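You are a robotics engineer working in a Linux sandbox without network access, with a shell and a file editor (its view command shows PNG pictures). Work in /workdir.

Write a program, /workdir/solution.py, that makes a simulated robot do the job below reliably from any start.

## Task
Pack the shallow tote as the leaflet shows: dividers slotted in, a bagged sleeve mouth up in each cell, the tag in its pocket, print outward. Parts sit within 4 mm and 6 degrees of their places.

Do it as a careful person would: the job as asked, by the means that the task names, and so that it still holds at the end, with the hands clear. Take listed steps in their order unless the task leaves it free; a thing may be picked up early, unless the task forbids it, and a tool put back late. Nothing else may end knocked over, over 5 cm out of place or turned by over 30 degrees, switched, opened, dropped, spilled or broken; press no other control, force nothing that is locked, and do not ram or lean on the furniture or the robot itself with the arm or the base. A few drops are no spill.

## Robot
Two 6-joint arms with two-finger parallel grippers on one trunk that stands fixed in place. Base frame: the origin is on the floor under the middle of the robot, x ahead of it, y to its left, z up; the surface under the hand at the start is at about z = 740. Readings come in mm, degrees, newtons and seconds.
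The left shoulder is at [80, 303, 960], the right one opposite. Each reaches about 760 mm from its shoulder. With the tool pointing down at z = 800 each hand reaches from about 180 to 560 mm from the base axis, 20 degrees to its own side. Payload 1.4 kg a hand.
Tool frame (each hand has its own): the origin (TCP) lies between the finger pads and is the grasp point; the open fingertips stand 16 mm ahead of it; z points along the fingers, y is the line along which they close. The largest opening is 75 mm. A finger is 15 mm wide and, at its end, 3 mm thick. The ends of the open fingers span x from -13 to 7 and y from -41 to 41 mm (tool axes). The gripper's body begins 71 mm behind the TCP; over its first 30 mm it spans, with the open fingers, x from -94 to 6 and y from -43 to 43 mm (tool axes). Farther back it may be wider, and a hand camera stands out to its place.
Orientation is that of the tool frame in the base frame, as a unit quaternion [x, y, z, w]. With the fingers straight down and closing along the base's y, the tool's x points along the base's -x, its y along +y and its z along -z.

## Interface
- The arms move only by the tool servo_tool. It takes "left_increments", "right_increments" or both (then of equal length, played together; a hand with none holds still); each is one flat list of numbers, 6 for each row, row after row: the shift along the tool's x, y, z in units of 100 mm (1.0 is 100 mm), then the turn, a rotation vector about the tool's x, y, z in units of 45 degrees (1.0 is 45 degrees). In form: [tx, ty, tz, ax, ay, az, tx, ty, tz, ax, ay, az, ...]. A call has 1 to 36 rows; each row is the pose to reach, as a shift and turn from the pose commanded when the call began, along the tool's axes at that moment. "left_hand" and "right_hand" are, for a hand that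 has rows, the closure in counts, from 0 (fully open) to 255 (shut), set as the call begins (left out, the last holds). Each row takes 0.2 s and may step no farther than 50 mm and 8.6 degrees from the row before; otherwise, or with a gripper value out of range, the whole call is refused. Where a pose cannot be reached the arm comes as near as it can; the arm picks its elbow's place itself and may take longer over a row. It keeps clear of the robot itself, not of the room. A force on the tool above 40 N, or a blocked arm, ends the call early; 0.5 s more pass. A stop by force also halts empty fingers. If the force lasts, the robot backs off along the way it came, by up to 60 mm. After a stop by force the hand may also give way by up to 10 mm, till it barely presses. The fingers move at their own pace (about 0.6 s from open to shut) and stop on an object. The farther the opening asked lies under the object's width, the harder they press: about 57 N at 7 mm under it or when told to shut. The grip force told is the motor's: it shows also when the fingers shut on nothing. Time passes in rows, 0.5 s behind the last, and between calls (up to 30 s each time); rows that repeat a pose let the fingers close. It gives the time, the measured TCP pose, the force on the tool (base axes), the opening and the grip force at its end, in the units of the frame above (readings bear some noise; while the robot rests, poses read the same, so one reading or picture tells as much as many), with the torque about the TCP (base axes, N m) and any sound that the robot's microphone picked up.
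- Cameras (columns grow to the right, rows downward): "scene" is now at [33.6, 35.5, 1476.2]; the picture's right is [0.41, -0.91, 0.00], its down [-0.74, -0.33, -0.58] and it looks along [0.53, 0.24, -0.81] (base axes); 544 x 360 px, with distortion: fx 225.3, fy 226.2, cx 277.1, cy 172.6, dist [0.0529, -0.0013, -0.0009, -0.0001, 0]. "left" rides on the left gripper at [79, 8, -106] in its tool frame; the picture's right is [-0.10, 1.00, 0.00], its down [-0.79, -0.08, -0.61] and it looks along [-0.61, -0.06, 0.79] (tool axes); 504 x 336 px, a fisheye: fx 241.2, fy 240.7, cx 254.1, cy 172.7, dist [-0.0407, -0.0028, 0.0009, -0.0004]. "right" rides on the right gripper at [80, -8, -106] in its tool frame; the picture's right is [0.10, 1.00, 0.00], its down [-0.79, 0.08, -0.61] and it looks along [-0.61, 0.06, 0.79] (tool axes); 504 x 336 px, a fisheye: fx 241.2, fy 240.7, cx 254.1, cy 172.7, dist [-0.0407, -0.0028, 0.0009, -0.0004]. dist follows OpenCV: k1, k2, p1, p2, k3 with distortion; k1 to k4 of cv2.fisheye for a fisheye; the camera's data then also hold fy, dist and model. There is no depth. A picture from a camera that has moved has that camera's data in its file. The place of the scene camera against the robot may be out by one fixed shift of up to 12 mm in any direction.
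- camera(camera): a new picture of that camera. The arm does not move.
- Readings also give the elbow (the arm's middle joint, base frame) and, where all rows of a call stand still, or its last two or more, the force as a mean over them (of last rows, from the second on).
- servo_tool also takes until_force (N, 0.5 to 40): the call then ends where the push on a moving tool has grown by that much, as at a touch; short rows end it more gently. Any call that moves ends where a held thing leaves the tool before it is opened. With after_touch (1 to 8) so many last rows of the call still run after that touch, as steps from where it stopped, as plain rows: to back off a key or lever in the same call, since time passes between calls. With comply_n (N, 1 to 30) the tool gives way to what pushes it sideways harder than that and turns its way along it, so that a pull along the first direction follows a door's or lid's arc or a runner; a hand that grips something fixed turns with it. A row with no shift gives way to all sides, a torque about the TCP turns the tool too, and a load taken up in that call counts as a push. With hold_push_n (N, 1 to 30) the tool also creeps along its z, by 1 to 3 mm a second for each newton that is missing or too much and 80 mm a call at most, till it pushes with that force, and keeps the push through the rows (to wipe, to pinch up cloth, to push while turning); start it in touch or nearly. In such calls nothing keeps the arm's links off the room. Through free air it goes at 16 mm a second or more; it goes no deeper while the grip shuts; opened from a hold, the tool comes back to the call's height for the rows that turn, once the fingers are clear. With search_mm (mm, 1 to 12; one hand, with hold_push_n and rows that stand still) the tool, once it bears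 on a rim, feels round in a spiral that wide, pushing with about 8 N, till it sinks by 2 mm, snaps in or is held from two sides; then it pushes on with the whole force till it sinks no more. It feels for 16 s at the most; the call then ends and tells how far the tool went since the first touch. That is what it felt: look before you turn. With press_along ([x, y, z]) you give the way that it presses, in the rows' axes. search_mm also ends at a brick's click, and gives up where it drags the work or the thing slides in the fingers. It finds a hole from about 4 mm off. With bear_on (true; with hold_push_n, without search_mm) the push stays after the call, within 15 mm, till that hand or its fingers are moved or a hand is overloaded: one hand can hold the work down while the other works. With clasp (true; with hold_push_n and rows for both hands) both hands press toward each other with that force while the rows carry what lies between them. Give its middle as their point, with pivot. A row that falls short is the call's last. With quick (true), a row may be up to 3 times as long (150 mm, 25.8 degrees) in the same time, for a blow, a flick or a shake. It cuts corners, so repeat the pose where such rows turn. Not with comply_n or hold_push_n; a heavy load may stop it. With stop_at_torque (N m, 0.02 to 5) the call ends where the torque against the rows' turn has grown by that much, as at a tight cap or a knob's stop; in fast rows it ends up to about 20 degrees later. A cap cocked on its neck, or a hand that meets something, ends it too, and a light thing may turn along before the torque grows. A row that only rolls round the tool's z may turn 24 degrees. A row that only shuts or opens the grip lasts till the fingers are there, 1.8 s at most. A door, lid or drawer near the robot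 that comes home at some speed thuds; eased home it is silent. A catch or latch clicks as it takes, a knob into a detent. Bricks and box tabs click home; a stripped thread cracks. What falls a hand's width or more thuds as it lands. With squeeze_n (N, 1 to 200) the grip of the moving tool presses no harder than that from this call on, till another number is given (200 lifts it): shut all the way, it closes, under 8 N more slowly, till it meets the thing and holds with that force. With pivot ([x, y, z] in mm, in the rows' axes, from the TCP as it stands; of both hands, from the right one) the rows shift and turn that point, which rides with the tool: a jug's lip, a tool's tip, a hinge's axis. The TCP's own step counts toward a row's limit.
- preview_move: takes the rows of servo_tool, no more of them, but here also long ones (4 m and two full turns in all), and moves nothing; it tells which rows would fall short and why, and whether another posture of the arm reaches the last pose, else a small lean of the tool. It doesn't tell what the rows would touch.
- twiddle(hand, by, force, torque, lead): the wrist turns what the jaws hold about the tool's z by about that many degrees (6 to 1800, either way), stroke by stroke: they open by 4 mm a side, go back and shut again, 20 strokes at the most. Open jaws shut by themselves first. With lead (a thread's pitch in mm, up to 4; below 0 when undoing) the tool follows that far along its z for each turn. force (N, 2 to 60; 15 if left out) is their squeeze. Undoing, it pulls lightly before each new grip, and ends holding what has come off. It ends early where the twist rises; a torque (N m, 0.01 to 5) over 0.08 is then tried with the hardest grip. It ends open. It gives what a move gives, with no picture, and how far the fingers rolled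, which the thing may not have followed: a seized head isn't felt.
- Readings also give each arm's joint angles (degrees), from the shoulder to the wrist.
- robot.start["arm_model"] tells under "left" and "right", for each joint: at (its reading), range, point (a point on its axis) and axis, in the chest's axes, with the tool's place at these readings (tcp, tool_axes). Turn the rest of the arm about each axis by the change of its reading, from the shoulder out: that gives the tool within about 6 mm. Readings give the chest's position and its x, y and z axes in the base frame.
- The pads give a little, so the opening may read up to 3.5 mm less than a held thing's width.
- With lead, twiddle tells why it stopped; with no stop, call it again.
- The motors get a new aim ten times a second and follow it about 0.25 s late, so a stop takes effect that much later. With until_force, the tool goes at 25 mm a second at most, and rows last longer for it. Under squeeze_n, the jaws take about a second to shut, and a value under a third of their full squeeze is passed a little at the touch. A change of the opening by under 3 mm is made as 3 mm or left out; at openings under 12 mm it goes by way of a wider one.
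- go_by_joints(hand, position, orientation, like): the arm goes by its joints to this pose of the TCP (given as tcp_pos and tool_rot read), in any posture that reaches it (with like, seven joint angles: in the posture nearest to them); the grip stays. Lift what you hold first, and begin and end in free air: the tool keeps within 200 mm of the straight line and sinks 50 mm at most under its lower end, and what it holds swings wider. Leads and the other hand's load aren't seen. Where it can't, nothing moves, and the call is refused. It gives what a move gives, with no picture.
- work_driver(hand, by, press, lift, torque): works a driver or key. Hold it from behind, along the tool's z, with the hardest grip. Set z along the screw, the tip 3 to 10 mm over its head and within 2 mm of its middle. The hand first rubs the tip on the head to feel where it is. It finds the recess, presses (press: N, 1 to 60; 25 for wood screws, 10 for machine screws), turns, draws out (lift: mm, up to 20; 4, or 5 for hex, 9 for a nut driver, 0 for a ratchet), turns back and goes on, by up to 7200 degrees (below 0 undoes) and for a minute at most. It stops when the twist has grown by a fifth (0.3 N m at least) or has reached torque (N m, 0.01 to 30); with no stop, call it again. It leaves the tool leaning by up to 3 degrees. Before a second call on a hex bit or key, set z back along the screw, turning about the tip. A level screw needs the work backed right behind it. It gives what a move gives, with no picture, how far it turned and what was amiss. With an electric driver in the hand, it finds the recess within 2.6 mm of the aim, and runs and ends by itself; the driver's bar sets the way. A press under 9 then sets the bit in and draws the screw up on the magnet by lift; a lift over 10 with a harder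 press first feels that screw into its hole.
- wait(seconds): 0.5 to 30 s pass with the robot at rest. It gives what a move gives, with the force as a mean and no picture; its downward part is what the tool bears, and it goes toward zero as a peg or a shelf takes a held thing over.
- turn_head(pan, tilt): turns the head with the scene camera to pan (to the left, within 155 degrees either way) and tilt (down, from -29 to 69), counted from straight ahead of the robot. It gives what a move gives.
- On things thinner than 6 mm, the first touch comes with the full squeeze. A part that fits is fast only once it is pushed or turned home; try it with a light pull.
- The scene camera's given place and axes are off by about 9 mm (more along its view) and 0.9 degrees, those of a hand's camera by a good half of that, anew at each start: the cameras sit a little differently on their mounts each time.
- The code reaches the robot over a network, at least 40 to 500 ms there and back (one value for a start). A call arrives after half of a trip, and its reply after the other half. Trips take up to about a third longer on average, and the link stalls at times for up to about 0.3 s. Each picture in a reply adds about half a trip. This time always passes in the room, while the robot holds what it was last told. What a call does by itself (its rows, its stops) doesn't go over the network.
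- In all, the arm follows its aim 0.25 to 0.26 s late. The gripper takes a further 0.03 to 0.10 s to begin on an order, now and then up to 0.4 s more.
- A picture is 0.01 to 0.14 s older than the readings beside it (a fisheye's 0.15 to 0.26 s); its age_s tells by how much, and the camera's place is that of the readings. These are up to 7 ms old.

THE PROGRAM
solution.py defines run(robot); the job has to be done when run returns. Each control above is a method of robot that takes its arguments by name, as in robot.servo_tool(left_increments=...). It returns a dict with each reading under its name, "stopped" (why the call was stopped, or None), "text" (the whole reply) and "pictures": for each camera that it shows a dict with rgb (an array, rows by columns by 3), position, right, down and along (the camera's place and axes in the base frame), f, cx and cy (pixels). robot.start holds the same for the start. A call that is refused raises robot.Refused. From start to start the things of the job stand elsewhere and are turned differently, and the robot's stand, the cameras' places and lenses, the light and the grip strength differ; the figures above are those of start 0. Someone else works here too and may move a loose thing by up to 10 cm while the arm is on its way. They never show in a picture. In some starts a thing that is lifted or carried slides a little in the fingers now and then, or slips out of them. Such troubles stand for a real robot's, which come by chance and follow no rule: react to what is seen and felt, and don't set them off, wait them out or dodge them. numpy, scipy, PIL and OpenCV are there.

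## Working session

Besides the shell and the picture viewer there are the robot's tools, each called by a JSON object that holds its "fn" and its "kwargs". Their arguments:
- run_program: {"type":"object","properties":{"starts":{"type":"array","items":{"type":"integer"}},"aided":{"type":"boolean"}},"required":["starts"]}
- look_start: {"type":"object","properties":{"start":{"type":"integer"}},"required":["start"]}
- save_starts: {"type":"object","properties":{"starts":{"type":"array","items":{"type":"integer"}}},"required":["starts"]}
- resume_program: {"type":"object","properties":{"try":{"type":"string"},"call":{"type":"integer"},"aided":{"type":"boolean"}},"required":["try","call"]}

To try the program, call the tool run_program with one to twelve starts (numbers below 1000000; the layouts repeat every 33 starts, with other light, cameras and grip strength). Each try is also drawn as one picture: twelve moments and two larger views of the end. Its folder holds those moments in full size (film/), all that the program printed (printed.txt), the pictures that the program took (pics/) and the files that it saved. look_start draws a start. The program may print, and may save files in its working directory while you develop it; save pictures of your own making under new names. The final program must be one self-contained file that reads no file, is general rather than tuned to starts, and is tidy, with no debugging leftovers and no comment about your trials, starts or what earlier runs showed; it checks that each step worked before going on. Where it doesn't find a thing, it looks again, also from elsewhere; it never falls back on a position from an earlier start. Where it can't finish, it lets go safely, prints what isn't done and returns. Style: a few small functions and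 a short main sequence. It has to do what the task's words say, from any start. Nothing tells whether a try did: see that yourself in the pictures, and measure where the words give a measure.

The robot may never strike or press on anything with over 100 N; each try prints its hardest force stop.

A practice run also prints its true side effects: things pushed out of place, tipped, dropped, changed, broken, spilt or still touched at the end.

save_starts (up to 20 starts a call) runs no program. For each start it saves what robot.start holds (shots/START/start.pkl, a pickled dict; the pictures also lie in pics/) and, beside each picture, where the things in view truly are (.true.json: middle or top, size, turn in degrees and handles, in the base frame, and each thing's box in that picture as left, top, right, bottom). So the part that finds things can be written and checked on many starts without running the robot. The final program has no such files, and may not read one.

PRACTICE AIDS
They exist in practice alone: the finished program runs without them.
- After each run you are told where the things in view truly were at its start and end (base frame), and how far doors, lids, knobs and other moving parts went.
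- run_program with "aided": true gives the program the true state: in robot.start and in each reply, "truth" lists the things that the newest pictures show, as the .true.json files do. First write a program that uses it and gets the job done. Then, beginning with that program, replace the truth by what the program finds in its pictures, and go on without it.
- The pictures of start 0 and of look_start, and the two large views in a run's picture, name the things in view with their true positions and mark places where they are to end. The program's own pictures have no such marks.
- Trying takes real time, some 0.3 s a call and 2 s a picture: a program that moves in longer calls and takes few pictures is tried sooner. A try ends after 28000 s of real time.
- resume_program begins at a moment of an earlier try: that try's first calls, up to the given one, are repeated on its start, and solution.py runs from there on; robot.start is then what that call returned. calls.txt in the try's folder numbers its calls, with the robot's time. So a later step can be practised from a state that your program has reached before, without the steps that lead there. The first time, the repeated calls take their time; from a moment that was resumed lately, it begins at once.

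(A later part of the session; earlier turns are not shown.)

```bash
cd /workdir; wc -l src/*; ls runs | tail -20; ls dev; cat src/i_job.py
```

```text
  162 src/a_geo.py
  236 src/b_models.py
  251 src/c_vision.py
  141 src/d_arm.py
  116 src/e_find.py
  214 src/f_bench.py
  197 src/g_survey.py
  205 src/h_plan.py
  346 src/i_job.py
 1868 total
032_start121
032_start122
032_start126
032_start127
033_start16
034_start16
035_start0
035_start10
035_start11
035_start22
036_start127
036_start129
037_start129
037_start44
037_start55
037_start60
038_start129
038_start44
039_start16
039_start28
backs.pkl
base0.py
base1.py
build.py
data.py
ed.py
endcheck.py
endsheet.py
fault.py
fault2.py
fit0.py
fits.py
hist.py
kin.py
layouts.pkl
log.py
mont.py
probe.py
probe2.py
rel2.py
release.py
restdata.py
score.py
simplan.py
sleeveset.py
sol.py
solution_v5.py
solution_v6.py
src_v5
src_v6
t_fit.py
t_foot.py
t_list.py
t_pocket.py
t_pocket2.py
t_pocket3.py
t_sleeve.py
t_survey.py
t_tag.py
t_tote.py
tip.py
truth.py
viz.py


# ---------------------------------------------------------------- watching a part

STANDING_SLEEVE, SEATED_SLEEVE = [8., 8., 1.5, .5, .5, .01], [3., 3., .5, .2, .2, .01]
SEATED_FLAT = [1.5, 1., 2., 1., 1., .5]
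MOSTLY_SIDEWAYS = np.array([.8, .8, .25, .8, .8, .8])


def watch(bench, cameras, lenient=True):
    """Sees the tote and then the part with each of these cameras, of which the last has the best view. Tells if it did."""
    shots = [bench.look(camera) for camera in cameras]
    bench.find('tote', shots)
    if bench.holder:
        bench.belief.loosen('part', SLIDE)
    return any([bench.see(shot, 'part', lenient and shot is shots[-1]) for shot in shots[::-1]])


def misplacement(bench, pose):
    """How far the two ends of the part lie from where they would in this pose in the tote, along its axes."""
    ends = np.outer([-.5, .5], [0. if bench.tracked is SLEEVE else bench.tracked.size[X], 0., 0.])
    return abs(apply(inv(bench.tote @ pose) @ bench.part, ends) - ends).max(0)


def settle(bench, pose, tolerance, lift=0.):
    """Brings the held part to this pose in the tote, coming down anew by lift, until the hand's camera sees it there."""
    for slack in np.linspace(1., 2., 7):
        bench.find('tote', [bench.look(bench.holder)])
        if (misplacement(bench, pose) / slack < tolerance).all():
            break
        bench.carry([shift(z=lift) @ pose, pose] if lift else [pose], learn=MOSTLY_SIDEWAYS if lift else .5)


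def check_seated(bench, seat, cameras):
    """Makes sure that the part that was let go sits in its seat."""
    part = bench.tracked
    bench.track(part, 'tote', seat, SEATED_SLEEVE if part is SLEEVE else SEATED_FLAT)
    if not watch(bench, cameras):
        raise Trouble(f'the {part.name} is not seen in its seat')
    bench.busy, miss = False, misplacement(bench, seat)
    if norm(miss) > 2.8 if part is SLEEVE else (miss > [6., 3.5, 4.]).any():
        bench.stray = inv(bench.tote) @ bench.part
        raise Trouble(f'the {part.name} is not in the middle of its seat')


# ---------------------------------------------------------------- the dividers and the tag

def take_flat(bench, hand, part, grasp):
    arm, (source, pose) = bench.arms[hand], flat_source(bench, part)
    arm.set_opening(FLAT_OPENING)
    bench.travel(hand, shift(z=45.) @ bench.belief.pose(source) @ pose @ grasp)
    bench.find(source, [bench.look(hand)])
    standing = bench.belief.pose(source) @ pose
    arm.move([shift(z=28.) @ standing @ grasp])
    arm.reach(standing @ grasp, 2.5)
    bench.close_on(hand, part, standing, grasp)
    bench.in_stand = [other for other in bench.in_stand if other is not part]
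    arm.rise(40.)


def slot_in(bench, seat):
    """Sets one end of the divider against its wall, lowers the other end and slides the divider home."""
    length, _, height = bench.tracked.size
    end = np.sign(bench.grasp[X, 3])
    corner = shift(end * length / 2, 0., -height)

    def entering(along, above_floor, rise):
        return seat @ corner @ shift(end * along, 0., above_floor) @ turn(Y, end * np.degrees(rise / length)) @ inv(corner)

    above_rim, below_rim = RIM - FLOOR + 5., RIM - FLOOR - 5.
    bench.carry([entering(-6., above_rim, 16.)])
    settle(bench, entering(-6., above_rim, 16.), [2.5, 2., 3.])
    bench.carry([entering(-6., below_rim, 16.), entering(4., below_rim, 16.), entering(4., below_rim, 0.)], 4., learn=0.)
    settle(bench, entering(0., below_rim, 0.), [10., 1.6, 10.])
    bench.carry([entering(1., below_rim - 12., 0.), entering(0., -4., 0.)], 5., learn=0.)


def slide_into_pocket(bench, seat):
    """Sets the tag's foot against the tote's rim and slides it down the wall."""
    bench.carry([shift(0., -6., RIM - 5.) @ seat])
    settle(bench, shift(0., -6., RIM - 5.) @ seat, [1.5, 2., 3.])
    bench.carry([shift(0., -6., RIM - 14.) @ seat, shift(0., 2.5, RIM - 14.) @ seat, shift(0., 2., RIM - 26.) @ seat], 4., learn=0.)
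    bench.carry([shift(z=-4.) @ seat], 5., learn=0.)


def insert_flat(bench, seat):
    """Puts the held divider or tag in its seat, with the other cameras looking on, and lets go of it there."""
    hand, part, over_seat = bench.holder, bench.tracked, shift(z=RIM + 16.) @ seat
    bench.travel(hand, bench.tote @ over_seat @ bench.grasp)
    bench.find('tote', [bench.look(hand)])
    helped = look_across(bench, OTHER[hand], bench.tote @ shift(z=15.) @ seat, [bench.tote @ seat @ bench.grasp])
    cameras = [hand, 'scene'] + [OTHER[hand]] * helped
    for aside in (0., -3., 3.):
        watch(bench, cameras)
        if part is TAG:
            slide_into_pocket(bench, seat @ shift(aside))
        else:
            slot_in(bench, seat)
        watch(bench, cameras)
        if (misplacement(bench, seat) < [8., 4.5, 8.]).all():
            bench.release(55.)
            return check_seated(bench, seat, cameras[::2] if helped else cameras)
        bench.carry([shift(z=30.) @ inv(bench.tote) @ bench.part, over_seat], learn=0.)
        bench.belief.loosen('part', 2. * SLIDE, keep=.5)
    raise Trouble(f'the {part.name} does not go into its seat')


def place_flat(bench):
    if not bench.holder:
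        way = ranked_ways(bench)[0]
        take_flat(bench, way.hand, bench.todo[0].part, way.grasp)
    insert_flat(bench, ranked_ways(bench)[0].seat)


# ---------------------------------------------------------------- the sleeves

def seek_round(bench, shot):
    """Looks for an upright sleeve on the free table round the place where it should be. Tells if it is found."""
    guess = bench.match(shot, bench.part, 42.)[1]
    if gap_to(bench.tote, TOTE_HALF, guess[None, :3, 3])[0] < 10. or any(norm((guess - other)[:2, 3]) < 40. for other in bench.loose):
        return False
    bench.track(SLEEVE, None, guess, STANDING_SLEEVE)
    return bench.see(shot, 'part')


def sight_sleeve(bench, shot, pick, widely=False):
    """The pose to pick a sleeve at, as seen in a picture from near by."""
    if is_upright(pick.pose):
        seen = bench.see(shot, 'part') or widely and seek_round(bench, shot)
        standing = shift(*(bench.part - pick.pose)[:3, 3]) @ pick.pose
    else:
        score, standing = bench.match(shot, pick.pose)
        seen = score > LEAST_MATCH
    bench.known = bench.loose + ([standing] if seen else [])
    if not seen:
        bench.missed.append(pick.pose[:2, 3])
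        bench.busy, bench.stray = bench.stray is not None, None
        raise Trouble('a sleeve is not where it was')
    if bench.stray is not None:
        bench.stray = inv(bench.tote) @ standing
    if clearance(standing @ pick.grasp, pick.opening, bench.blocks()) < pick.least_gap - 1.5:
        raise Trouble('there is no room for the fingers round a sleeve')
    if room(pick.hand, standing @ pick.grasp) < 0.:
        raise Trouble('a sleeve has to be reached in another way')
    return standing


def take_sleeve(bench, pick):
    arm = bench.arms[pick.hand]
    arm.set_opening(pick.opening)
    bench.travel(pick.hand, shift(z=60.) @ pick.pose @ pick.grasp)
    shot = bench.look(pick.hand)
    if gap_to(bench.tote, TOTE_HALF, pick.pose[None, :3, 3])[0] < 90.:
        bench.see(shot, 'tote', lenient=False)
    bench.loose = [pose for pose in bench.loose if pose is not pick.sleeve]
    bench.track(SLEEVE, None, pick.pose, STANDING_SLEEVE)
    standing = sight_sleeve(bench, shot, pick, widely=True)
    for _ in range(3):
        arm.reach(shift(z=22.) @ standing @ pick.grasp, 5.)
        if is_upright(standing) and not hidden(bench.blocks(), apply(arm.tool, HAND_CAMERA), apply(standing, outline([15., 15.]))).all():
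            standing = sight_sleeve(bench, bench.look(pick.hand), pick)
        if norm((standing @ pick.grasp - arm.tool)[:2, 3]) < 9.:
            break
    bench.known = list(bench.loose)
    arm.reach(standing @ pick.grasp, 2.5)
    bench.close_on(pick.hand, SLEEVE, standing, pick.grasp)


def park_sleeve(bench, sleeves, totes):
    """Moves one of these sleeves to a free place within easy reach. One that has fallen over is turned toward upright."""
    for sleeve in sleeves:
        for pick in table_picks(bench, sleeve):
            if place := parking_place(bench, pick, totes):
                take_sleeve(bench, pick)
                set_down(bench, place)
                return is_upright(sleeve) or inspect(bench, place.sleeve)
    bench.missed += [sleeve[:2, 3] for sleeve in sleeves]
    raise Trouble('no sleeve can be moved to a better place')


def set_down(bench, place):
    hand, standing, bench.errand = bench.holder, place.pose @ bench.grasp, place
    bench.travel(hand, shift(z=30.) @ standing)
    bench.arms[hand].move([shift(z=4.) @ standing, shift(z=-3.) @ standing], learn=0.)
    bench.release(45.)
    bench.loose.append(place.sleeve)
    bench.haunts.append(place.sleeve[:2, 3])
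    bench.busy = False


def set_in_cell(bench, seat):
    """Sets the held sleeve on the middle of its cell's floor and lets go of it there."""
    hand, on_floor = bench.holder, shift(z=-1.) @ seat
    bench.travel(hand, bench.tote @ shift(z=RIM + 8.) @ seat @ bench.grasp)
    watch(bench, [hand])
    bench.carry([shift(z=RIM - 8.) @ seat, shift(z=7.) @ seat], learn=.8)
    watch(bench, [hand], lenient=False)
    bench.carry([shift(z=9.) @ seat, on_floor], learn=.8)
    settle(bench, on_floor, [1.1, 1.1, 2.4], lift=10.)
    bench.release(55.)
    check_seated(bench, seat, [hand])


def fetch_sleeve(bench):
    """Takes a sleeve for the next cell, first moving it to a better place or standing it up if need be."""
    for _ in range(4):
        if pick := direct_pick(bench):
            return take_sleeve(bench, pick)
        park_sleeve(bench, next_sleeves(bench), bench.tote[None])
    raise Trouble('no sleeve is within reach')


def place_sleeve(bench):
    if not bench.holder:
        fetch_sleeve(bench)
    set_in_cell(bench, ranked_ways(bench)[0].seat)


def check_sleeves(bench, tolerance):
    """Looks at the sleeves in the tote from above, and makes one that has shifted the next step."""
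    steps = [step for step in bench.placed if step.part is SLEEVE]
    for x in sorted({step.seat[X, 3] for step in steps}):
        shot = look_down_on(bench, apply(bench.tote, [x, 0., FLOOR + SLEEVE_HEIGHT]))
        for step in (step for step in steps if step.seat[X, 3] == x):
            bench.placed = [other for other in bench.placed if other is not step]
            bench.track(SLEEVE, 'tote', step.seat, SEATED_SLEEVE)
            if bench.see(shot, 'part') and norm(misplacement(bench, step.seat)) > tolerance:
                bench.stray = inv(bench.tote) @ bench.part
                return bench.todo.insert(0, step)
            bench.placed.append(step)


# ---------------------------------------------------------------- the tote

def drag_tote(bench, drag):
    arm = bench.arms[drag.hand]
    arm.set_opening(WALL_OPENING)
    bench.travel(drag.hand, shift(z=50.) @ bench.tote @ drag.grip)
    bench.find('tote', [bench.look(drag.hand)])
    arm.move([shift(z=30.) @ bench.tote @ drag.grip])
    arm.reach(bench.tote @ drag.grip, 3.5)
    arm.grip("tote's rim", 12.)
    try:
        arm.move(drag.totes[1:] @ drag.grip, 16., learn=0.)
    finally:
        tote = arm.tool @ inv(drag.grip)
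        bench.belief.reset('tote', [*tote[:2, 3], angle_of(*tote[:2, X])], [4., 4., 2.])
        arm.set_opening(WALL_OPENING)
    arm.rise(50.)
    bench.find('tote', [bench.look(drag.hand)])


def bring_within_reach(bench):
    """Drags the tote, after clearing its way, until the next step can be done."""
    for count in range(10):
        if in_reach(bench, 0, bench.tote[None], ENOUGH_ROOM)[0] and not hemmed_in(bench):
            return
        if count == 0 and bench.placed:
            survey(bench)
        drag = plan_drag(bench)
        in_the_way = [sleeve for sleeve, hit in zip(bench.loose, sleeves_in_the_way(bench, drag.whole_path).any(0)) if hit]
        if in_the_way:
            park_sleeve(bench, in_the_way, drag.whole_path)
        else:
            drag_tote(bench, drag)
    raise Trouble('the tote cannot be brought within reach')


# ---------------------------------------------------------------- the job

def recover(bench):
    """Looks at the whole table afresh and for a part that has gone missing. A sleeve that was being moved is set down."""
    if bench.holder and not bench.arms[bench.holder].gripping:
        bench.belief.track(None, bench.part, [1.] * 6)
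        bench.haunts.append(bench.part[:2, 3])
        bench.holder = None
    survey(bench)
    if bench.holder and bench.errand:
        bench.missed.append(bench.errand.pose[:2, 3])
        set_down(bench, parking_place(bench, bench.errand, bench.tote[None]) or bench.errand)
    if bench.busy and not bench.holder:
        find_stray(bench)
        bench.busy = False
        survey(bench)
    for sleeve in bench.loose if bench.tracked is SLEEVE and not bench.holder else ():
        if known_sleeve(bench, middle_of(sleeve)) is None:
            inspect(bench, sleeve)


def next_step(bench):
    """Puts the next part in its place. The sleeves are checked before and after the tag goes in."""
    if bench.todo:
        bring_within_reach(bench)
    if not bench.holder and all(step.part is TAG for step in bench.todo):
        check_sleeves(bench, 2.7 if bench.todo else 3.6)
    if bench.todo:
        bring_within_reach(bench)
        (place_sleeve if bench.todo[0].part is SLEEVE else place_flat)(bench)
        bench.placed.append(bench.todo.pop(0))
        return True


def persist(bench, action):
    """Does something, starting over from what is seen whenever it goes wrong."""
    for attempt in range(12):
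        try:
            for hand in HANDS:
                bench.belief.loosen((hand, 'offset'), [.25 * min(attempt, 6)] * 6)
            if attempt:
                recover(bench)
            return action(bench)
        except (Trouble, ValueError) as trouble:
            print(f'Setback: {trouble}.')
    raise Trouble('there were too many setbacks in one step')


def let_go(bench):
    """Sets what a hand still holds down where it was taken, opens the hand, and takes both arms away."""
    if bench.holder:
        arm = bench.arms[bench.holder]
        with suppress(Trouble):
            bench.travel(arm.hand, shift(z=50.) @ bench.taken_at)
            arm.move([shift(z=5.) @ bench.taken_at], learn=0.)
        with suppress(Trouble):
            lowered = shift(z=TABLE + bench.tracked.size[Z] - bench.part[Z, 3]) @ arm.aim
            arm.servo(straight(arm.aim, lowered, SLOW), until_force=10.)
        with suppress(Trouble):
            bench.release(60.)
    for _ in range(3):
        with suppress(Trouble):
            return bench.rest()


def run(robot):
    bench = Bench(robot)
    calibrate(bench)
    try:
        persist(bench, survey)
        for _ in range(len(STEPS) + 10):
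            if not persist(bench, next_step):
                break
    except Trouble as trouble:
        print(f'Stopped: {trouble}.')
    let_go(bench)
    if bench.todo:
        print('Not in place:', ', '.join(step.part.name for step in bench.todo))
```

```bash
cd /workdir; cat src/h_plan.py
```

```text
# ---------------------------------------------------------------- choosing how to take and to place a part

Way = namedtuple('Way', 'hand grasp seat merit')
Pick = namedtuple('Pick', 'hand grasp opening least_gap sleeve pose merit')
ENOUGH_ROOM, AMPLE_ROOM = 12., 24.
FLAT_OPENING, WALL_OPENING, SLEEVE_OPENINGS = 24., 32., (70., 63., 57.)
YAWS = np.arange(0., 360., 15.)


def loose_grip(part):
    """An opening that just frees a part."""
    return part.size[Y] + 10.


def room_over(hand, tools, height=70.):
    """The room to reach a pose and to rise from it."""
    return np.minimum(room(hand, tools), room(hand, shift(z=height) @ tools))


def flat_source(bench, part):
    """The thing in which a flat part waits, and its pose there."""
    return ('stand', part.clip) if bench.stray is None or part is not bench.todo[0].part else ('tote', bench.stray)


def ways(bench, ahead=0):
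    """The ways to do a coming step that keep the gripper clear of things, wherever the tote may stand."""
    part, seat = bench.todo[ahead]
    holding = bench.holder and ahead == 0
    seats, options = seat @ turn(Z, part.turns), np.array([bench.grasp]) if holding else part.grasps
    gaps = clearance(seats[:, None] @ options, loose_grip(part), tote_blocks(np.eye(4), bench.placed + bench.todo[:ahead]))
    found = []
    for hand in [bench.holder] if holding else HANDS:
        usable, merits = gaps > min(1.5, gaps.max() - 1.), 5. * np.minimum(gaps, 8.)
        if part is not SLEEVE and not holding:
            source, pose = flat_source(bench, part)
            picks = bench.belief.pose(source) @ pose @ options
            reach = room_over(hand, picks, 45.)
            usable &= (reach > ENOUGH_ROOM) & (clearance(picks, FLAT_OPENING, bench.stand_blocks(part)) > 2.)
            merits += np.minimum(reach, 40.)
        found += [Way(hand, options[j], seats[i], merits[i, j]) for i, j in np.argwhere(usable)]
    return found


def ranked_ways(bench):
    """The ways to do the next step with the tote where it is, the best first."""
    rated = [(room_over(way.hand, bench.tote @ way.seat @ way.grasp), way) for way in ways(bench)]
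    rated.sort(key=lambda pair: -min(pair[0], 50.) - pair[1].merit)
    usable = [way for reach, way in rated if reach > (0. if bench.holder else ENOUGH_ROOM)]
    if not usable:
        raise Trouble(f"the {bench.todo[0].part.name}'s seat is out of reach")
    return usable


def sleeve_pick(bench, hand, grasp, sleeve):
    """How best to reach a sleeve with this grasp, or None. In a cell, the fingers may brush the walls if they must."""
    poses = sleeve @ turn(Z, YAWS)
    reach = room_over(hand, poses @ grasp, 60.)
    poses, reach = poses[reach > ENOUGH_ROOM], reach[reach > ENOUGH_ROOM]
    choices = [(opening, 2.5) for opening in SLEEVE_OPENINGS] + [(min(SLEEVE_OPENINGS), -4.)] * (bench.stray is not None)
    for opening, least_gap in choices if len(poses) else ():
        tools, blocks = poses @ grasp, bench.blocks(without=sleeve)
        gap, roll = clearance(tools, opening, blocks), abs(inverse(hand, tools)[0][:, -1])
        unseen = hidden(blocks, sleeve[:3, 3], apply(shift(z=40.) @ tools, [HAND_CAMERA])[:, 0])
        merit = np.minimum(reach, 40.) + 3. * np.minimum(gap, 15.) - .1 * roll - 25. * unseen + opening - 70. - 100. * abs(tools[:, Z, Y])
        merit[gap < least_gap] = -np.inf
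        if merit.max() > -np.inf:
            return Pick(hand, grasp, opening, least_gap, sleeve, poses[merit.argmax()], merit.max())


def next_sleeves(bench):
    """The sleeve that is astray in the tote, or else those on the table, the farthest from the sleeves' hand first."""
    base = arm_base(bench.sleeves_hand)
    return [bench.tote @ bench.stray] if bench.stray is not None else sorted(bench.loose, key=lambda pose: -norm(pose[:3, 3] - base))


def direct_pick(bench):
    """A pick that ends in the next cell, or None."""
    options = list({(way.hand, way.grasp.tobytes()): way for way in ranked_ways(bench)}.values())
    for least_merit in (55., -np.inf):
        for sleeve in filter(is_upright, next_sleeves(bench)):
            picks = [sleeve_pick(bench, way.hand, way.grasp, sleeve) for way in options]
            picks = [pick for pick in picks if pick and pick.merit > least_merit]
            if picks:
                return max(picks, key=lambda pick: pick.merit)


def laid_down(pick):
    """Whether the grasp leans too far for the sleeve to be stood upright with it."""
    return pick.grasp[Z, Z] > -.6


def table_picks(bench, sleeve):
    """The ways to take a sleeve that is only to be set down elsewhere on the table, the best first."""
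    picks = [sleeve_pick(bench, hand, grasp, sleeve) for hand in HANDS for grasp in (TABLE_GRASPS if is_upright(sleeve) else FALLEN_GRASPS)]
    return sorted(filter(None, picks), key=lambda pick: (laid_down(pick), 60. * pick.grasp[Z, Z] - pick.merit))


def hemmed_in(bench):
    """The sleeves that stand close by the tote, if one is to be taken from the table next and the gripper can get at none."""
    wanted = bench.todo[0].part is SLEEVE and not bench.holder and bench.stray is None
    if not wanted or any(table_picks(bench, sleeve) for sleeve in bench.loose):
        return []
    return [sleeve[:2, 3] for sleeve in bench.loose if gap_to(bench.tote, TOTE_HALF, sleeve[None, :2, 3])[0] < 80.]


def parking_place(bench, pick, totes):
    """How to set a picked sleeve down within easy reach, clear of the tote in all these poses; or None.

    Where the grasp does not let it stand upright, it is laid on its side for a second grasp.
    """
    spots = grid(*map(np.arange, bench.bounds[0] + 55., bench.bounds[1] - [20., 55.], (15., 15.)))
    awkward = np.maximum(abs(norm(spots - arm_base(bench.sleeves_hand)[:2], axis=1) - 380.) - 120., 0.)
    others = np.array([pose[:2, 3] for pose in bench.loose if pose is not pick.sleeve] + bench.missed + [[0., 0.]])
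    free = np.minimum(norm(spots[:, None] - others, axis=-1).min(1) - 30., np.minimum(
        gap_to(totes, TOTE_HALF, spots).min(0), gap_to(bench.belief.pose('stand'), STAND_HALF, spots)))
    merit = 8. * np.minimum(free, 80.) - 10. * awkward - norm(spots - pick.pose[:2, 3], axis=1)
    usable, tilt = (awkward < 70.) & (free > 45.), 90. * laid_down(pick)
    for spot in spots[usable][np.argsort(-merit[usable])]:
        for heading in angle_of(*spot - arm_base(pick.hand)[:2]) + np.array([90., -90.] if tilt else [0.]):
            if place := sleeve_pick(bench, pick.hand, pick.grasp, tipped_sleeve(spot, heading, tilt)):
                return place


# ---------------------------------------------------------------- choosing where to drag the tote

Drag = namedtuple('Drag', 'hand grip totes whole_path')
NEVER = 1e4
WALL_GRIPS = np.vstack([shift(x, y, 52.) @ turn(Z, 90. * (abs(x) > 140.)) @ grasps([0.], 0., (0., 12., 24.)) for x, y in np.vstack([
    grid([-104., 104.], [-94., 94.]), grid([-34.5, 34.5], [94.]), grid([-144., 144.], [-44., 44.])])])


def gap_to(poses, half, spots):
    """Level distances of spots from a rectangle in each of these poses."""
    beyond = abs(apply(inv(poses), np.c_[spots[:, :2], np.zeros(len(spots))])[..., :2]) - half
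    return norm(np.maximum(beyond, 0.), axis=-1) + np.minimum(beyond.max(-1), 0.)


def standing_room(bench, totes):
    """How far the tote is from the table's front and right edge, from its back and left edge, and from the stand."""
    corners = apply(totes, outline(TOTE_HALF))[..., :2]
    stand = gap_to(totes, TOTE_HALF, apply(bench.belief.pose('stand'), outline(STAND_HALF, 12))).min(-1, keepdims=True)
    return np.concatenate([corners.min(-2) - bench.bounds[0], bench.bounds[1] + [8., 0.] - corners.max(-2), stand - 22.], -1)


def in_reach(bench, ahead, totes, margin):
    """Whether a coming step can be done with the tote in each of these poses."""
    choosing_sleeve = bench.todo[ahead].part is SLEEVE and not (bench.holder and ahead == 0)
    reached = np.zeros(len(totes), bool)
    for way in ways(bench, ahead):
        if not choosing_sleeve or way.hand == bench.sleeves_hand:
            reached[~reached] = room_over(way.hand, totes[~reached] @ (way.seat @ way.grasp)) > margin
    return reached


def sleeves_in_the_way(bench, totes):
    """For each pose of the tote, which of the loose sleeves it comes too near."""
    spots = np.array(bench.loose).reshape(-1, 4, 4)[:, :2, 3]
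    return gap_to(totes, TOTE_HALF, spots) < np.minimum(gap_to(bench.tote, TOTE_HALF, spots) - 2., SLEEVE_RADIUS + 22.)


def best_drag(bench, path):
    """The hand and the grip on a wall that take the tote farthest along a path."""
    free_hands = [hand for hand in HANDS if hand != bench.holder]
    tools = path[:, None] @ WALL_GRIPS
    usable = (clearance(tools[0], WALL_OPENING, bench.blocks()) > 2.5) & (clearance(tools, WALL_OPENING, bench.stand_blocks()) > 2.5)
    reach = np.minimum.accumulate([room_over(hand, tools, 50.) * usable for hand in free_hands], axis=1)
    length = (reach > ENOUGH_ROOM).sum(1)
    merit = 100. * length + np.clip(reach[:, -1], 0., 40.) + np.minimum(clearance(tools[0], WALL_OPENING, bench.blocks()), 10.)
    hand, grip = np.unravel_index(merit.argmax(), merit.shape)
    return Drag(free_hands[hand], WALL_GRIPS[grip], path[:length[hand, grip]], path)


def tote_ways(bench):
    """The poses that the tote can be dragged to, the effort for each, and the pose from which each is reached."""
    cells = grid(np.arange(-16, 17), np.arange(-20, 21), np.arange(-25, 26))
    totes = on_table(bench.belief['tote'] + cells * [15., 15., 7.5])
    passable = (standing_room(bench, totes) > np.minimum(standing_room(bench, bench.tote) - 2., [-25., 0., 0., 0., 0.])).all(1)
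    cells, totes = cells[passable], totes[passable]
    tolls = [25. if table_picks(bench, sleeve) and not bench.holder else NEVER for sleeve in bench.loose]
    toll = sleeves_in_the_way(bench, totes) @ np.array(tolls)
    a, b = cKDTree(cells).query_pairs(1.8, output_type='ndarray').T
    links = coo_matrix((17. * norm(cells[a] - cells[b], axis=1) + np.maximum(toll[a], toll[b]), (a, b)), (len(cells),) * 2)
    return totes, *dijkstra(links, False, norm(cells, axis=1).argmin(), True)


def plan_drag(bench):
    """A drag toward the place where the most of the next steps can be done for the least work."""
    totes, effort, previous = tote_ways(bench)
    worth, alive = np.zeros(len(totes)), (effort > 0.) & (effort < NEVER) & (standing_room(bench, totes) > 0.).all(1)
    if spots := hemmed_in(bench):
        alive &= gap_to(totes, TOTE_HALF, np.array(spots)).max(1) > 90.
    for ahead in range(len(bench.todo)):
        alive[alive] = in_reach(bench, ahead, totes[alive], AMPLE_ROOM)
        worth += 60. * alive
    goals = np.flatnonzero(worth)
    for goal in goals[np.argsort((effort - worth - 200. * alive)[goals])][:60]:
        path = [goal]
        while previous[path[0]] >= 0:
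            path.insert(0, previous[path[0]])
        drag = best_drag(bench, totes[path])
        if len(drag.totes) > min(len(path) - 1, 3):
            return drag
    raise Trouble('the tote cannot be brought within reach')
```

```bash
cd /workdir; cat src/b_models.py src/f_bench.py
```

```text
# ---------------------------------------------------------------- the things of the job
# The tote's frame is on the table under its middle, with the pocket toward -y.
# A flat part's frame is in the middle of its top edge, x along it, and a tag's print faces -y.
# A sleeve's frame is in the middle of its mouth.

TOTE_HALF, TOTE_INSIDE, TOTE_WALL = np.array([150., 100.]), np.array([138., 88.]), np.array([147.5, 97.])
RIM, FLOOR, FOOT = 60., 4., 5.
STAND_HALF, STAND_TOP = np.array([152.5, 95.]), 8.
SLEEVE_RADIUS, SLEEVE_HEIGHT = 24., 30.


def blueness(rgb):
    return rgb[..., 2] - rgb[..., 0]


def is_blue(rgb):
    return 100. * (blueness(rgb) > .5 * (rgb[..., 2] + 10.))


def solid_blue(rgb):
    """The blue parts of a picture, with the lettering on them filled in."""
    return cv2.morphologyEx(is_blue(rgb), cv2.MORPH_CLOSE, np.ones((11, 11), np.uint8))


def yellowness(rgb):
    return np.minimum(rgb[..., 0], rgb[..., 1]) - rgb[..., 2]


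def greenness(rgb):
    return np.maximum(2. * (rgb[..., 1] - np.maximum(rgb[..., 0], rgb[..., 2])), -8.)


def whiteness(rgb):
    return rgb[..., 0] - .4 * rgb[..., 2]


def brightness(rgb):
    return (rgb[..., 0] + rgb[..., 1]) / 2.


def sheen(rgb):
    return 2.2 * brightness(rgb)


def not_black(rgb):
    return np.minimum(rgb.max(-1), 130.)


# edges(eye) gives rows of point, direction, and the side on which the feature is higher.
Model = namedtuple('Model', 'edges feature rough_feature least_share', defaults=[.5])


def segment(start, end, high_side, spacing=5.):
    start, end = np.array(start, float), np.array(end, float)
    count = max(5, int(norm(end - start) / spacing))
    points = start + (end - start) * (np.arange(count)[:, None] + .5) / count
    return np.hstack([points, np.tile(np.r_[unit(end - start), high_side], (count, 1))])


def rectangle(half, z, spacing=5.):
    """The four sides of a level rectangle, in the order +x, -x, +y, -y."""
    x, y = half
    return ([segment([s * x, -y, z], [s * x, y, z], [-s, 0, 0], spacing) for s in (1, -1)]
            + [segment([-x, s * y, z], [x, s * y, z], [0, -s, 0], spacing) for s in (1, -1)])


def placed(pose, edges):
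    return np.hstack([apply(pose, edges[:, :3]), edges[:, 3:6] @ pose[:3, :3].T, edges[:, 6:] @ pose[:3, :3].T])


def inverted(edges):
    return edges * np.repeat([1., 1., -1.], 3)


def box_outline(eye, middle, half, spacing=3.):
    edges = []
    for along in (X, Y, Z):
        i, j = (along + 1) % 3, (along + 2) % 3
        for si, sj in grid((-1, 1), (-1, 1)):
            if (si * (eye[i] - middle[i]) > half[i]) != (sj * (eye[j] - middle[j]) > half[j]):
                corner = np.zeros(3)
                corner[[i, j]] = si * half[i], sj * half[j]
                reach = np.eye(3)[along] * half[along]
                edges.append(segment(middle + corner - reach, middle + corner + reach, -unit(corner), spacing))
    return np.vstack(edges)


def tote_edges(eye):
    """The tote's outline: the rim of the far walls and the foot of the near ones."""
    sides = zip(rectangle(TOTE_HALF, RIM), rectangle(TOTE_HALF - 1., FOOT))
    edges = np.vstack([foot if (rim[0, :3] - eye) @ rim[0, 6:] > 2. else rim for rim, foot in sides])
    at_pocket = (abs(edges[:, X]) < 52.) & (abs(edges[:, Y]) > 95.) & (edges[:, Y] * eye[Y] > -4000.)
    return edges[~at_pocket]


TOTE_MODEL = Model(tote_edges, blueness, solid_blue)
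INNER_RIM_MODEL = Model(lambda eye: inverted(np.vstack(rectangle(TOTE_INSIDE, RIM, 7.))), blueness, blueness)


def bright_faces(eye, size):
    """The edges of a flat part's top, and of the end that faces the eye."""
    x, y, height = size * [.5, .5, 1.]
    end = np.sign(eye[X])
    edges = [segment([-x, s * y, 0.], [x, s * y, 0.], [0, -s, 0]) for s in (1, -1)]
    edges.append(segment([-end * x, -y, 0.], [-end * x, y, 0.], [end, 0, 0])[1:4])
    if abs(eye[X]) > x + .2 * abs(eye[Y]) + 10.:
        edges += [segment([end * x, s * y, -2.], [end * x, s * y, 4. - height], [0, -s, 0], 4.) for s in (1, -1)]
    return np.vstack(edges)


def stand_model(flats):
    """The dark plate, and the bright edges of the flat parts in it."""
    def edges(eye):
        plate = box_outline(eye, np.array([0., 0., STAND_TOP / 2]), np.r_[STAND_HALF, STAND_TOP / 2], 5.)
        return np.vstack([inverted(plate)] + [placed(flat.clip, bright_faces(apply(inv(flat.clip), eye), flat.size)) for flat in flats])
    return Model(edges, brightness, brightness)


def flat_model(size, feature):
    half = np.array(size) / 2
    return Model(lambda eye: box_outline(eye, half * [0, 0, -1], half), feature, feature)


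def sleeve_edges(eye):
    """Both edges of the bright ring at a sleeve's mouth, and the near half of its foot."""
    out, along = np.moveaxis(turn(Z, np.arange(0., 360., 5.))[:, :3, :2], -1, 0)
    mouth = np.hstack([out * (SLEEVE_RADIUS - .3), along, -out])
    bore = np.hstack([out * (SLEEVE_RADIUS - 2.3), along, out])
    foot = placed(shift(z=-SLEEVE_HEIGHT), mouth)
    return np.vstack([mouth, bore, foot[out @ eye > SLEEVE_RADIUS + 10.]])


def sleeve_lines(eye):
    """Rows of point, direction and weight for the lines that a sleeve shows from any side. Where it is plain, they count against it."""
    out, along, up = np.moveaxis(turn(Z, np.arange(0., 360., 6.))[:, :3, :3], -1, 0)
    facing, mouth, foot = (out @ eye - SLEEVE_RADIUS) / norm(eye), eye[Z] > 8., eye[Z] < -8. - SLEEVE_HEIGHT

    def ring(radius, depth, weight, direction=along):
        return np.c_[radius * out - depth * up, direction, weight * np.ones(len(out))]

    at_mouth = [ring(23.8, 0., mouth | (facing > 0.)), ring(21.7, 0., mouth), ring(16., 0., -.4 * mouth)]
    at_foot = [ring(radius, SLEEVE_HEIGHT, weight) for radius, weight in ((23.8, foot | (facing > 0.)), (19.5, -.6 * foot), (16., foot))]
    side = [ring(24., depth, .5 * (facing > .3) + 1.5 * (abs(facing) < .05), up) for depth in (6., 12., 18., 24.)]
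    lines = np.vstack(at_mouth + at_foot + side)
    return lines[lines[:, 6] != 0.]


def strip_edges(eye):
    """The green strip on the face of the tag that is turned to the eye, unless it is seen edge on."""
    strip = placed(shift(0., 1.5 * np.sign(eye[Y]), -7.5) @ turn(X, 90.), np.vstack(rectangle([37., 7.5], 0., 3.)))
    return strip if abs(unit(eye)[Y]) > .25 else strip[:0]


SLEEVE_MODEL = Model(sleeve_edges, sheen, sheen, .33)
TAG_TOP_MODEL = Model(lambda eye: np.vstack(rectangle([37., 1.5], 0., 2.)), whiteness, whiteness, .6)


def finger_model(opening):
    front = np.array([[6.9, 2.43, 14.], [6.9, 5.3, -2.], [6.9, 7.49, -14.], [6.9, 14.18, -30.], [6.9, 24.54, -55.]])
    back = np.array([[-4.73, 0., 13.], [-12.22, 0., 5.], [-19.92, 0., -5.], [-29.33, 0., -20.], [-42.48, 0., -40.]])
    one = np.vstack([segment(line[i], line[i + 1], [0, side, 0]) for line, side in ((front, 1), (back, -1)) for i in range(4)]
                    + [segment([5.15, .9, 16.], [5.15, 2.1, 16.], [0, 0, 1])])
    one[:, Y] += opening / 2
    return Model(lambda eye: np.vstack([one, one * np.tile([1, -1, 1], 3)]), not_black, not_black, .3)


def box_points(low, high):
    return grid(*np.linspace(low, high, 5).T)


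def gripper_hulls(opening):
    """Point sets in the tool's frame whose hulls cover the gripper in a picture."""
    tip = np.array([[7, 0, 16], [7, 3, 16], [-5, 3, 14], [-5, 0, 14], [7, 0, -14], [7, 8, -14], [-26, 0, -14], [-26, 8, -14]])
    root = np.vstack([tip[4:], [[7, 0, -70], [7, 30, -60], [-65, 0, -70], [-65, 30, -70]]])
    fingers = [(part + [0, opening / 2, 0]) * [1, s, 1] for part in (tip, root) for s in (1, -1)]
    return fingers + [box_points([-94, -45, -110], [7, 45, -70])]


def grasps(offsets, height, leans, flips=(0., 180.)):
    """Tool poses in a part's frame."""
    flip, offset, lean = grid(flips, offsets, leans).T
    return turn(Z, flip) @ shift(-offset, 0., height) @ downward(0., lean)


# turns: how a part may be turned in its seat; clip: where it stands in the stand.
Part = namedtuple('Part', 'name size models grasps turns clip')
LEANS = (0., 9., 17., 25.)
LONG = Part('long divider', np.array([274., 4., 40.]), [flat_model([274., 4., 40.], yellowness)],
            grasps([35.], -4., LEANS), (0., 180.), shift(2.5, 72., 48.))
CROSSES = [Part('cross divider', np.array([174., 4., 40.]), [flat_model([174., 4., 40.], whiteness)],
                grasps([32., 50.], -4., LEANS), (0., 180.), shift(52.5, y, 48.)) for y in (24., -24., -72.)]
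TAG = Part('tag', np.array([74., 3., 70.]), [TAG_TOP_MODEL, Model(strip_edges, greenness, greenness)],
           grasps([0.], 1., LEANS), (0.,), shift(-112.5, -35., 78.) @ turn(Z, -90.))
SLEEVE = Part('sleeve', np.array([2 * SLEEVE_RADIUS, 2 * SLEEVE_RADIUS, SLEEVE_HEIGHT]), [SLEEVE_MODEL],
              grasps([0.], 2., (-17., *LEANS), [0.]), grid([0., 180.], [-30., -15., 0., 15., 30.]).sum(1), None)


def side_grasps(*leans):
    """Grasps across a sleeve: a lean of 0 comes from beyond its mouth, one of 180 from beyond its foot."""
    height = np.clip(28. * np.cos(np.radians(leans)), -17., 17.) - SLEEVE_HEIGHT / 2
    return shift(-6. * np.sign(leans), 0., height) @ downward(0., leans)


TABLE_GRASPS = np.vstack([SLEEVE.grasps, side_grasps(35., 44., 51.)])
FALLEN_GRASPS = side_grasps(-129., -110., -90., -65., -39., -20., 20., 35., 51., 70., 90., 115., 141.)

Step = namedtuple('Step', 'part seat')
STEPS = ([Step(LONG, shift(z=FLOOR + 40.))]
         + [Step(cross, shift(x, 0., FLOOR + 40.) @ turn(Z, 90.)) for cross, x in zip(CROSSES, (0., -69., 69.))]
         + [Step(SLEEVE, shift(x, y, FLOOR + SLEEVE_HEIGHT)) for y in (44.5, -44.5) for x in (-104., -34.5, 34.5, 104.)]
         + [Step(TAG, shift(0., -102.2, 80.))])


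def upright_sleeve(spot):
    return shift(*spot[:2], TABLE + SLEEVE_HEIGHT)


def tipped_sleeve(spot, heading, tilt):
    """The pose of a sleeve that rests on the table with its mouth tipped toward a heading."""
    height = SLEEVE_RADIUS * np.sin(np.radians(tilt)) + SLEEVE_HEIGHT / 2 * abs(np.cos(np.radians(tilt)))
    return shift(*spot[:2], TABLE + height) @ turn(Z, heading) @ turn(Y, tilt) @ shift(z=SLEEVE_HEIGHT / 2)


def resting_poses(spot):
    """A sleeve upright, upside down, and on its side toward all headings."""
    return tipped_sleeve(spot, *np.vstack([grid([0.], [0., 180.]), grid(np.arange(0., 360., 10.), [90.])]).T)


def middle_of(sleeve):
    return apply(sleeve, [0., 0., -SLEEVE_HEIGHT / 2])


def is_upright(sleeve):
    return sleeve[..., Z, Z] > .97


# ---------------------------------------------------------------- room to move

Block = namedtuple('Block', 'pose half rounding')
ARM_RADII = np.array([65., 60., 60., 60., 65., 65., 40., 50.])


def block(pose, low, high, rounding=0.):
    low, high = np.array(low, float), np.array(high, float)
    return Block(pose @ shift(*(low + high) / 2), (high - low) / 2, rounding)


FIXTURES = [block(np.eye(4), DECK_LOW, DECK_HIGH), block(np.eye(4), [0., -2000., 0.], [2000., 2000., TABLE - 1.])]


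def part_block(part, pose):
    x, y, height = part.size * [.5, .5, 1.]
    return block(pose, [-x, -y, -height], [x, y, 0.], y)


def tote_blocks(tote, steps):
    """The tote's walls and pocket, and the parts of these steps in their seats."""
    corners = ([TOTE_INSIDE[X], -TOTE_WALL[Y], 0.], [-TOTE_WALL[X], TOTE_INSIDE[Y], 0.])
    walls = [block(tote @ turn(Z, flip), corner, [*TOTE_WALL, RIM]) for flip in (0., 180.) for corner in corners]
    return walls + [block(tote, [-45., -109., 0.], [45., -97., 51.])] + [part_block(part, tote @ seat) for part, seat in steps]


def gripper_balls(opening):
    """Centres and radii of balls that fill the fingers, the gripper's body and its camera."""
    z = np.array([14.5, 8., 1., -6., -14., -23., -33., -44., -55.])
    radius = np.interp(-z, [-14., 2., 14., 30., 55.], [1.2, 2.6, 3.7, 7., 12.])
    back = np.interp(-z, [-13., 5., 20., 70.], [-4.7, -19.9, -29.3, -65.])
    fingers = [np.c_[x, side * (opening / 2 + radius), z, radius] for x in np.linspace(7. - radius, back + radius, 4) for side in (1, -1)]
    body = grid([-72., -44., -16.], [-22., 22.], [-92.], [22.])
    return np.vstack(fingers + [body, [[35., 0., -118., 18.], [79., -10., -110., 20.], [79., 10., -110., 20.]]])


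def clearance(tools, opening, blocks):
    """The gripper's distance from the nearest block, for each tool pose."""
    balls = gripper_balls(opening)
    nearest = np.full(tools.shape[:-2], np.inf)
    for pose, half, rounding in blocks:
        beyond = abs(apply(inv(pose) @ tools, balls[:, :3])) - half + [rounding, rounding, 0.]
        level = norm(np.maximum(beyond[..., :2], 0.), axis=-1) + np.minimum(beyond[..., :2].max(-1), 0.) - rounding
        gap = np.hypot(np.maximum(level, 0.), np.maximum(beyond[..., Z], 0.)) + np.minimum(np.maximum(level, beyond[..., Z]), 0.)
        nearest = np.minimum(nearest, (gap - balls[:, 3]).min(-1))
    return nearest


def hidden(blocks, eye, points):
    """Which of the points a block hides from the eye."""
    poses, halves = inv(np.array([b.pose for b in blocks])), np.array([b.half for b in blocks])[:, None] - .6
    start, end = apply(poses, [eye]), apply(poses, points)
    crossings = np.array([(side * halves - start) / (end - start + 1e-9) for side in (-1, 1)])
    enter, leave = crossings.min(0).max(-1), crossings.max(0).min(-1)
    return ((enter < leave) & (enter < 1.) & (leave > 0.)).any(0)


def arm_balls(hand, tool):
    """Centres of the balls that cover an arm, from the elbow to the fingers."""
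    _, elbow, wrist, flange, _ = arm_frames(hand, inverse(hand, tool)[0])
    links = np.stack([elbow, (elbow + wrist) / 2, wrist, flange], -3)[..., :3, 3]
    return np.concatenate([links, apply(tool, [[-45., 30., -85.], [-45., -30., -85.], [70., 0., -115.], [-10., 0., -25.]])], -2)


def arms_gap(hand, tools, other_tools):
    own, other = arm_balls(hand, tools), arm_balls(OTHER[hand], other_tools)
    return (norm(own[..., None, :] - other[..., None, :, :], axis=-1) - ARM_RADII[:, None] - ARM_RADII).min((-1, -2))


def arm_hulls(hand, tool, opening):
    """Point sets whose hulls cover an arm in another camera's picture."""
    cubes = [centre + box_points([-45.] * 3, [45.] * 3) for centre in arm_balls(hand, tool)[:4]]
    gripper = gripper_hulls(opening) + [box_points([-70., -35., -170.], [100., 35., -95.])]
    return [np.vstack(cubes[:3]), np.vstack(cubes[2:])] + [apply(tool, points) for points in gripper]


# ---------------------------------------------------------------- the robot at its table

SLIDE = np.array([1.5, .1, 1.5, .1, 1., .1])


class Bench:
    """The robot, what it knows of the table before it, and how far the job has come."""

    def __init__(self, robot):
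        self.robot, self.belief = robot, Belief(robot.start)
        self.arms = {hand: Arm(robot, self.belief, hand) for hand in HANDS}
        self.todo, self.placed = list(STEPS), []
        self.in_stand = [LONG, *CROSSES, TAG]
        self.loose = []                         # poses of the sleeves on the table
        self.known = []                         # the same, as they were when a sleeve was last handled
        self.haunts = []                        # spots where sleeves were first found, set down or lost
        self.missed = []                        # spots where no sleeve could be found, taken or set down
        self.stray = None                       # pose in the tote of the next part, if it lies there out of its seat
        self.tracked = self.holder = None       # the part last seen, and the hand that holds it
        self.taken_at = None                    # where the tool was when it gripped the held part
        self.errand = None                      # the place on the table that the held sleeve is bound for, if any
        self.bounds = None                      # the low and the high corner of the free part of the table
        self.sleeves_hand = None                # the hand on whose side the sleeves lie, across the tote from the stand
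        self.busy = False                       # a part has been taken and not yet seen in its new place

    @property
    def tote(self):
        return self.belief.pose('tote')

    @property
    def part(self):
        return self.belief.pose('part')

    @property
    def grasp(self):
        """The holding tool's pose in the frame of what it holds."""
        return inv(self.part) @ self.arms[self.holder].tool

    def stand_blocks(self, without=None):
        stand = self.belief.pose('stand')
        return [block(stand, [*-STAND_HALF, 0.], [*STAND_HALF, STAND_TOP])] + [
            part_block(part, stand @ part.clip) for part in self.in_stand if part is not without]

    def blocks(self, without=None):
        sleeves = [part_block(SLEEVE, pose) for pose in self.loose if pose is not without]
        return tote_blocks(self.tote, self.placed) + self.stand_blocks(without) + sleeves + FIXTURES

    def look(self, camera):
        """A new picture, with the robot's own arms masked."""
        shot, hulls = Shot(camera, self.robot.camera(camera=camera)['pictures'][camera]), []
        if camera in HANDS:
            self.belief.moved(camera, shot.told @ inv(self.belief.mount[camera]))
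        for hand, arm in self.arms.items():
            own = [apply(arm.tool, points) for points in gripper_hulls(arm.opening)]
            hulls += own if hand == camera else arm_hulls(hand, arm.tool, arm.opening)
        shot.clear = shot.without([apply(inv(self.belief.camera(shot)), points) for points in hulls])
        return shot

    def track(self, part, anchor, pose, sigma):
        self.tracked = part
        self.belief.track(anchor, pose, sigma)

    def visible(self, name, model):
        """A thing's model, less the edges that something hides."""
        pose, blocks = self.belief.pose(name), self.blocks()
        if self.holder and name != 'part':
            blocks.append(part_block(self.tracked, self.part))

        def edges(eye):
            rows = model.edges(eye)
            return rows[~hidden(blocks, apply(pose, eye), apply(pose, rows[:, :3]))]

        return model._replace(edges=edges)

    def see(self, shot, name, lenient=True):
        """Finds a thing about where it was. A hand's camera may also allow for a shift of it, or for play in the arm."""
        def observe(model, **options):
            return self.belief.observe(shot, name, self.visible(name, model), **options)

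        lenient = lenient and shot.camera in HANDS
        if name == 'part':
            doubts = [(name, 5. * SLIDE if self.holder else [10., 10., 1., 1., 1., 0.])] * lenient
            return any(observe(model, doubts=doubts) or observe(model, evenness=0.) for model in self.tracked.models)
        doubts = [(name, [8., 8., 3.]), ((shot.camera, 'play'), [.5] * 6), ((shot.camera, 'offset'), [.4] * 6)] * lenient
        seen = observe(TOTE_MODEL if name == 'tote' else stand_model(self.in_stand), doubts=doubts)
        if seen and name == 'tote' and shot.camera in HANDS:
            observe(INNER_RIM_MODEL, evenness=0.)
        return seen

    def match(self, shot, sleeve, reach=21.):
        """How well a picture shows a sleeve that rests like this near by, and its pose there."""
        camera = self.belief.camera(shot)
        return match_sleeve(shot, camera, sleeve, partial(hidden, self.blocks(), camera[:3, 3]), reach)

    def find(self, name, shots):
        """Sees the tote or the stand in one of these pictures at least."""
        self.belief.loosen(name, [.3, .3, .1])
        if not any([self.see(shot, name) for shot in shots]):
            raise Trouble(f'the {name} is not where it was')

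    def travel(self, hand, goal):
        """Goes to a pose over the things on the table, sending the other arm away if it is in the way."""
        arm, other = self.arms[hand], self.arms[OTHER[hand]]
        if norm(untwist(inv(goal) @ arm.tool)) < 15. and goal[Z, 3] > TRAVEL_HEIGHT:
            return
        height = TRAVEL_HEIGHT + (30. if self.holder == hand and self.tracked is TAG else 0.)
        poses = route(hand, arm.tool, goal, height)
        gap = arms_gap(hand, poses, other.tool).min()
        if gap < 60. and self.holder != other.hand:
            retreat = route(other.hand, other.tool, rest_pose(other.hand))
            if arms_gap(other.hand, retreat, arm.tool).min() > gap:
                other.follow(retreat)
        arm.follow(poses)

    def rest(self):
        """Takes both arms out of the way. The one that was stopped last goes last."""
        for hand in sorted(HANDS, key=lambda hand: self.arms[hand].stopped_at):
            self.travel(hand, rest_pose(hand))

    def close_on(self, hand, part, pose, grasp):
        """Grips the part that stands at this pose, and follows it from then on."""
        arm = self.arms[hand]
        arm.grip(part.name, part.size[Y])
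        off_centre = untwist(grasp @ inv(arm.tool) @ pose) * [1, 0, 1, 0, 1, 0]
        self.track(part, hand, inv(grasp) @ twist(off_centre), [2., .3, 2., .4, 1., .3])
        self.holder, self.taken_at, self.errand, self.stray, self.busy = hand, arm.tool, None, None, True

    def carry(self, poses, step=SLOW, learn=.5):
        """Takes the held part through these poses in the tote's frame."""
        self.arms[self.holder].move(self.tote @ np.array(poses) @ self.grasp, step, learn)

    def release(self, rise):
        arm, self.holder = self.arms[self.holder], None
        self.belief.track(None, self.part, [1.] * 6)
        arm.set_opening(loose_grip(self.tracked))
        arm.rise(rise)
```

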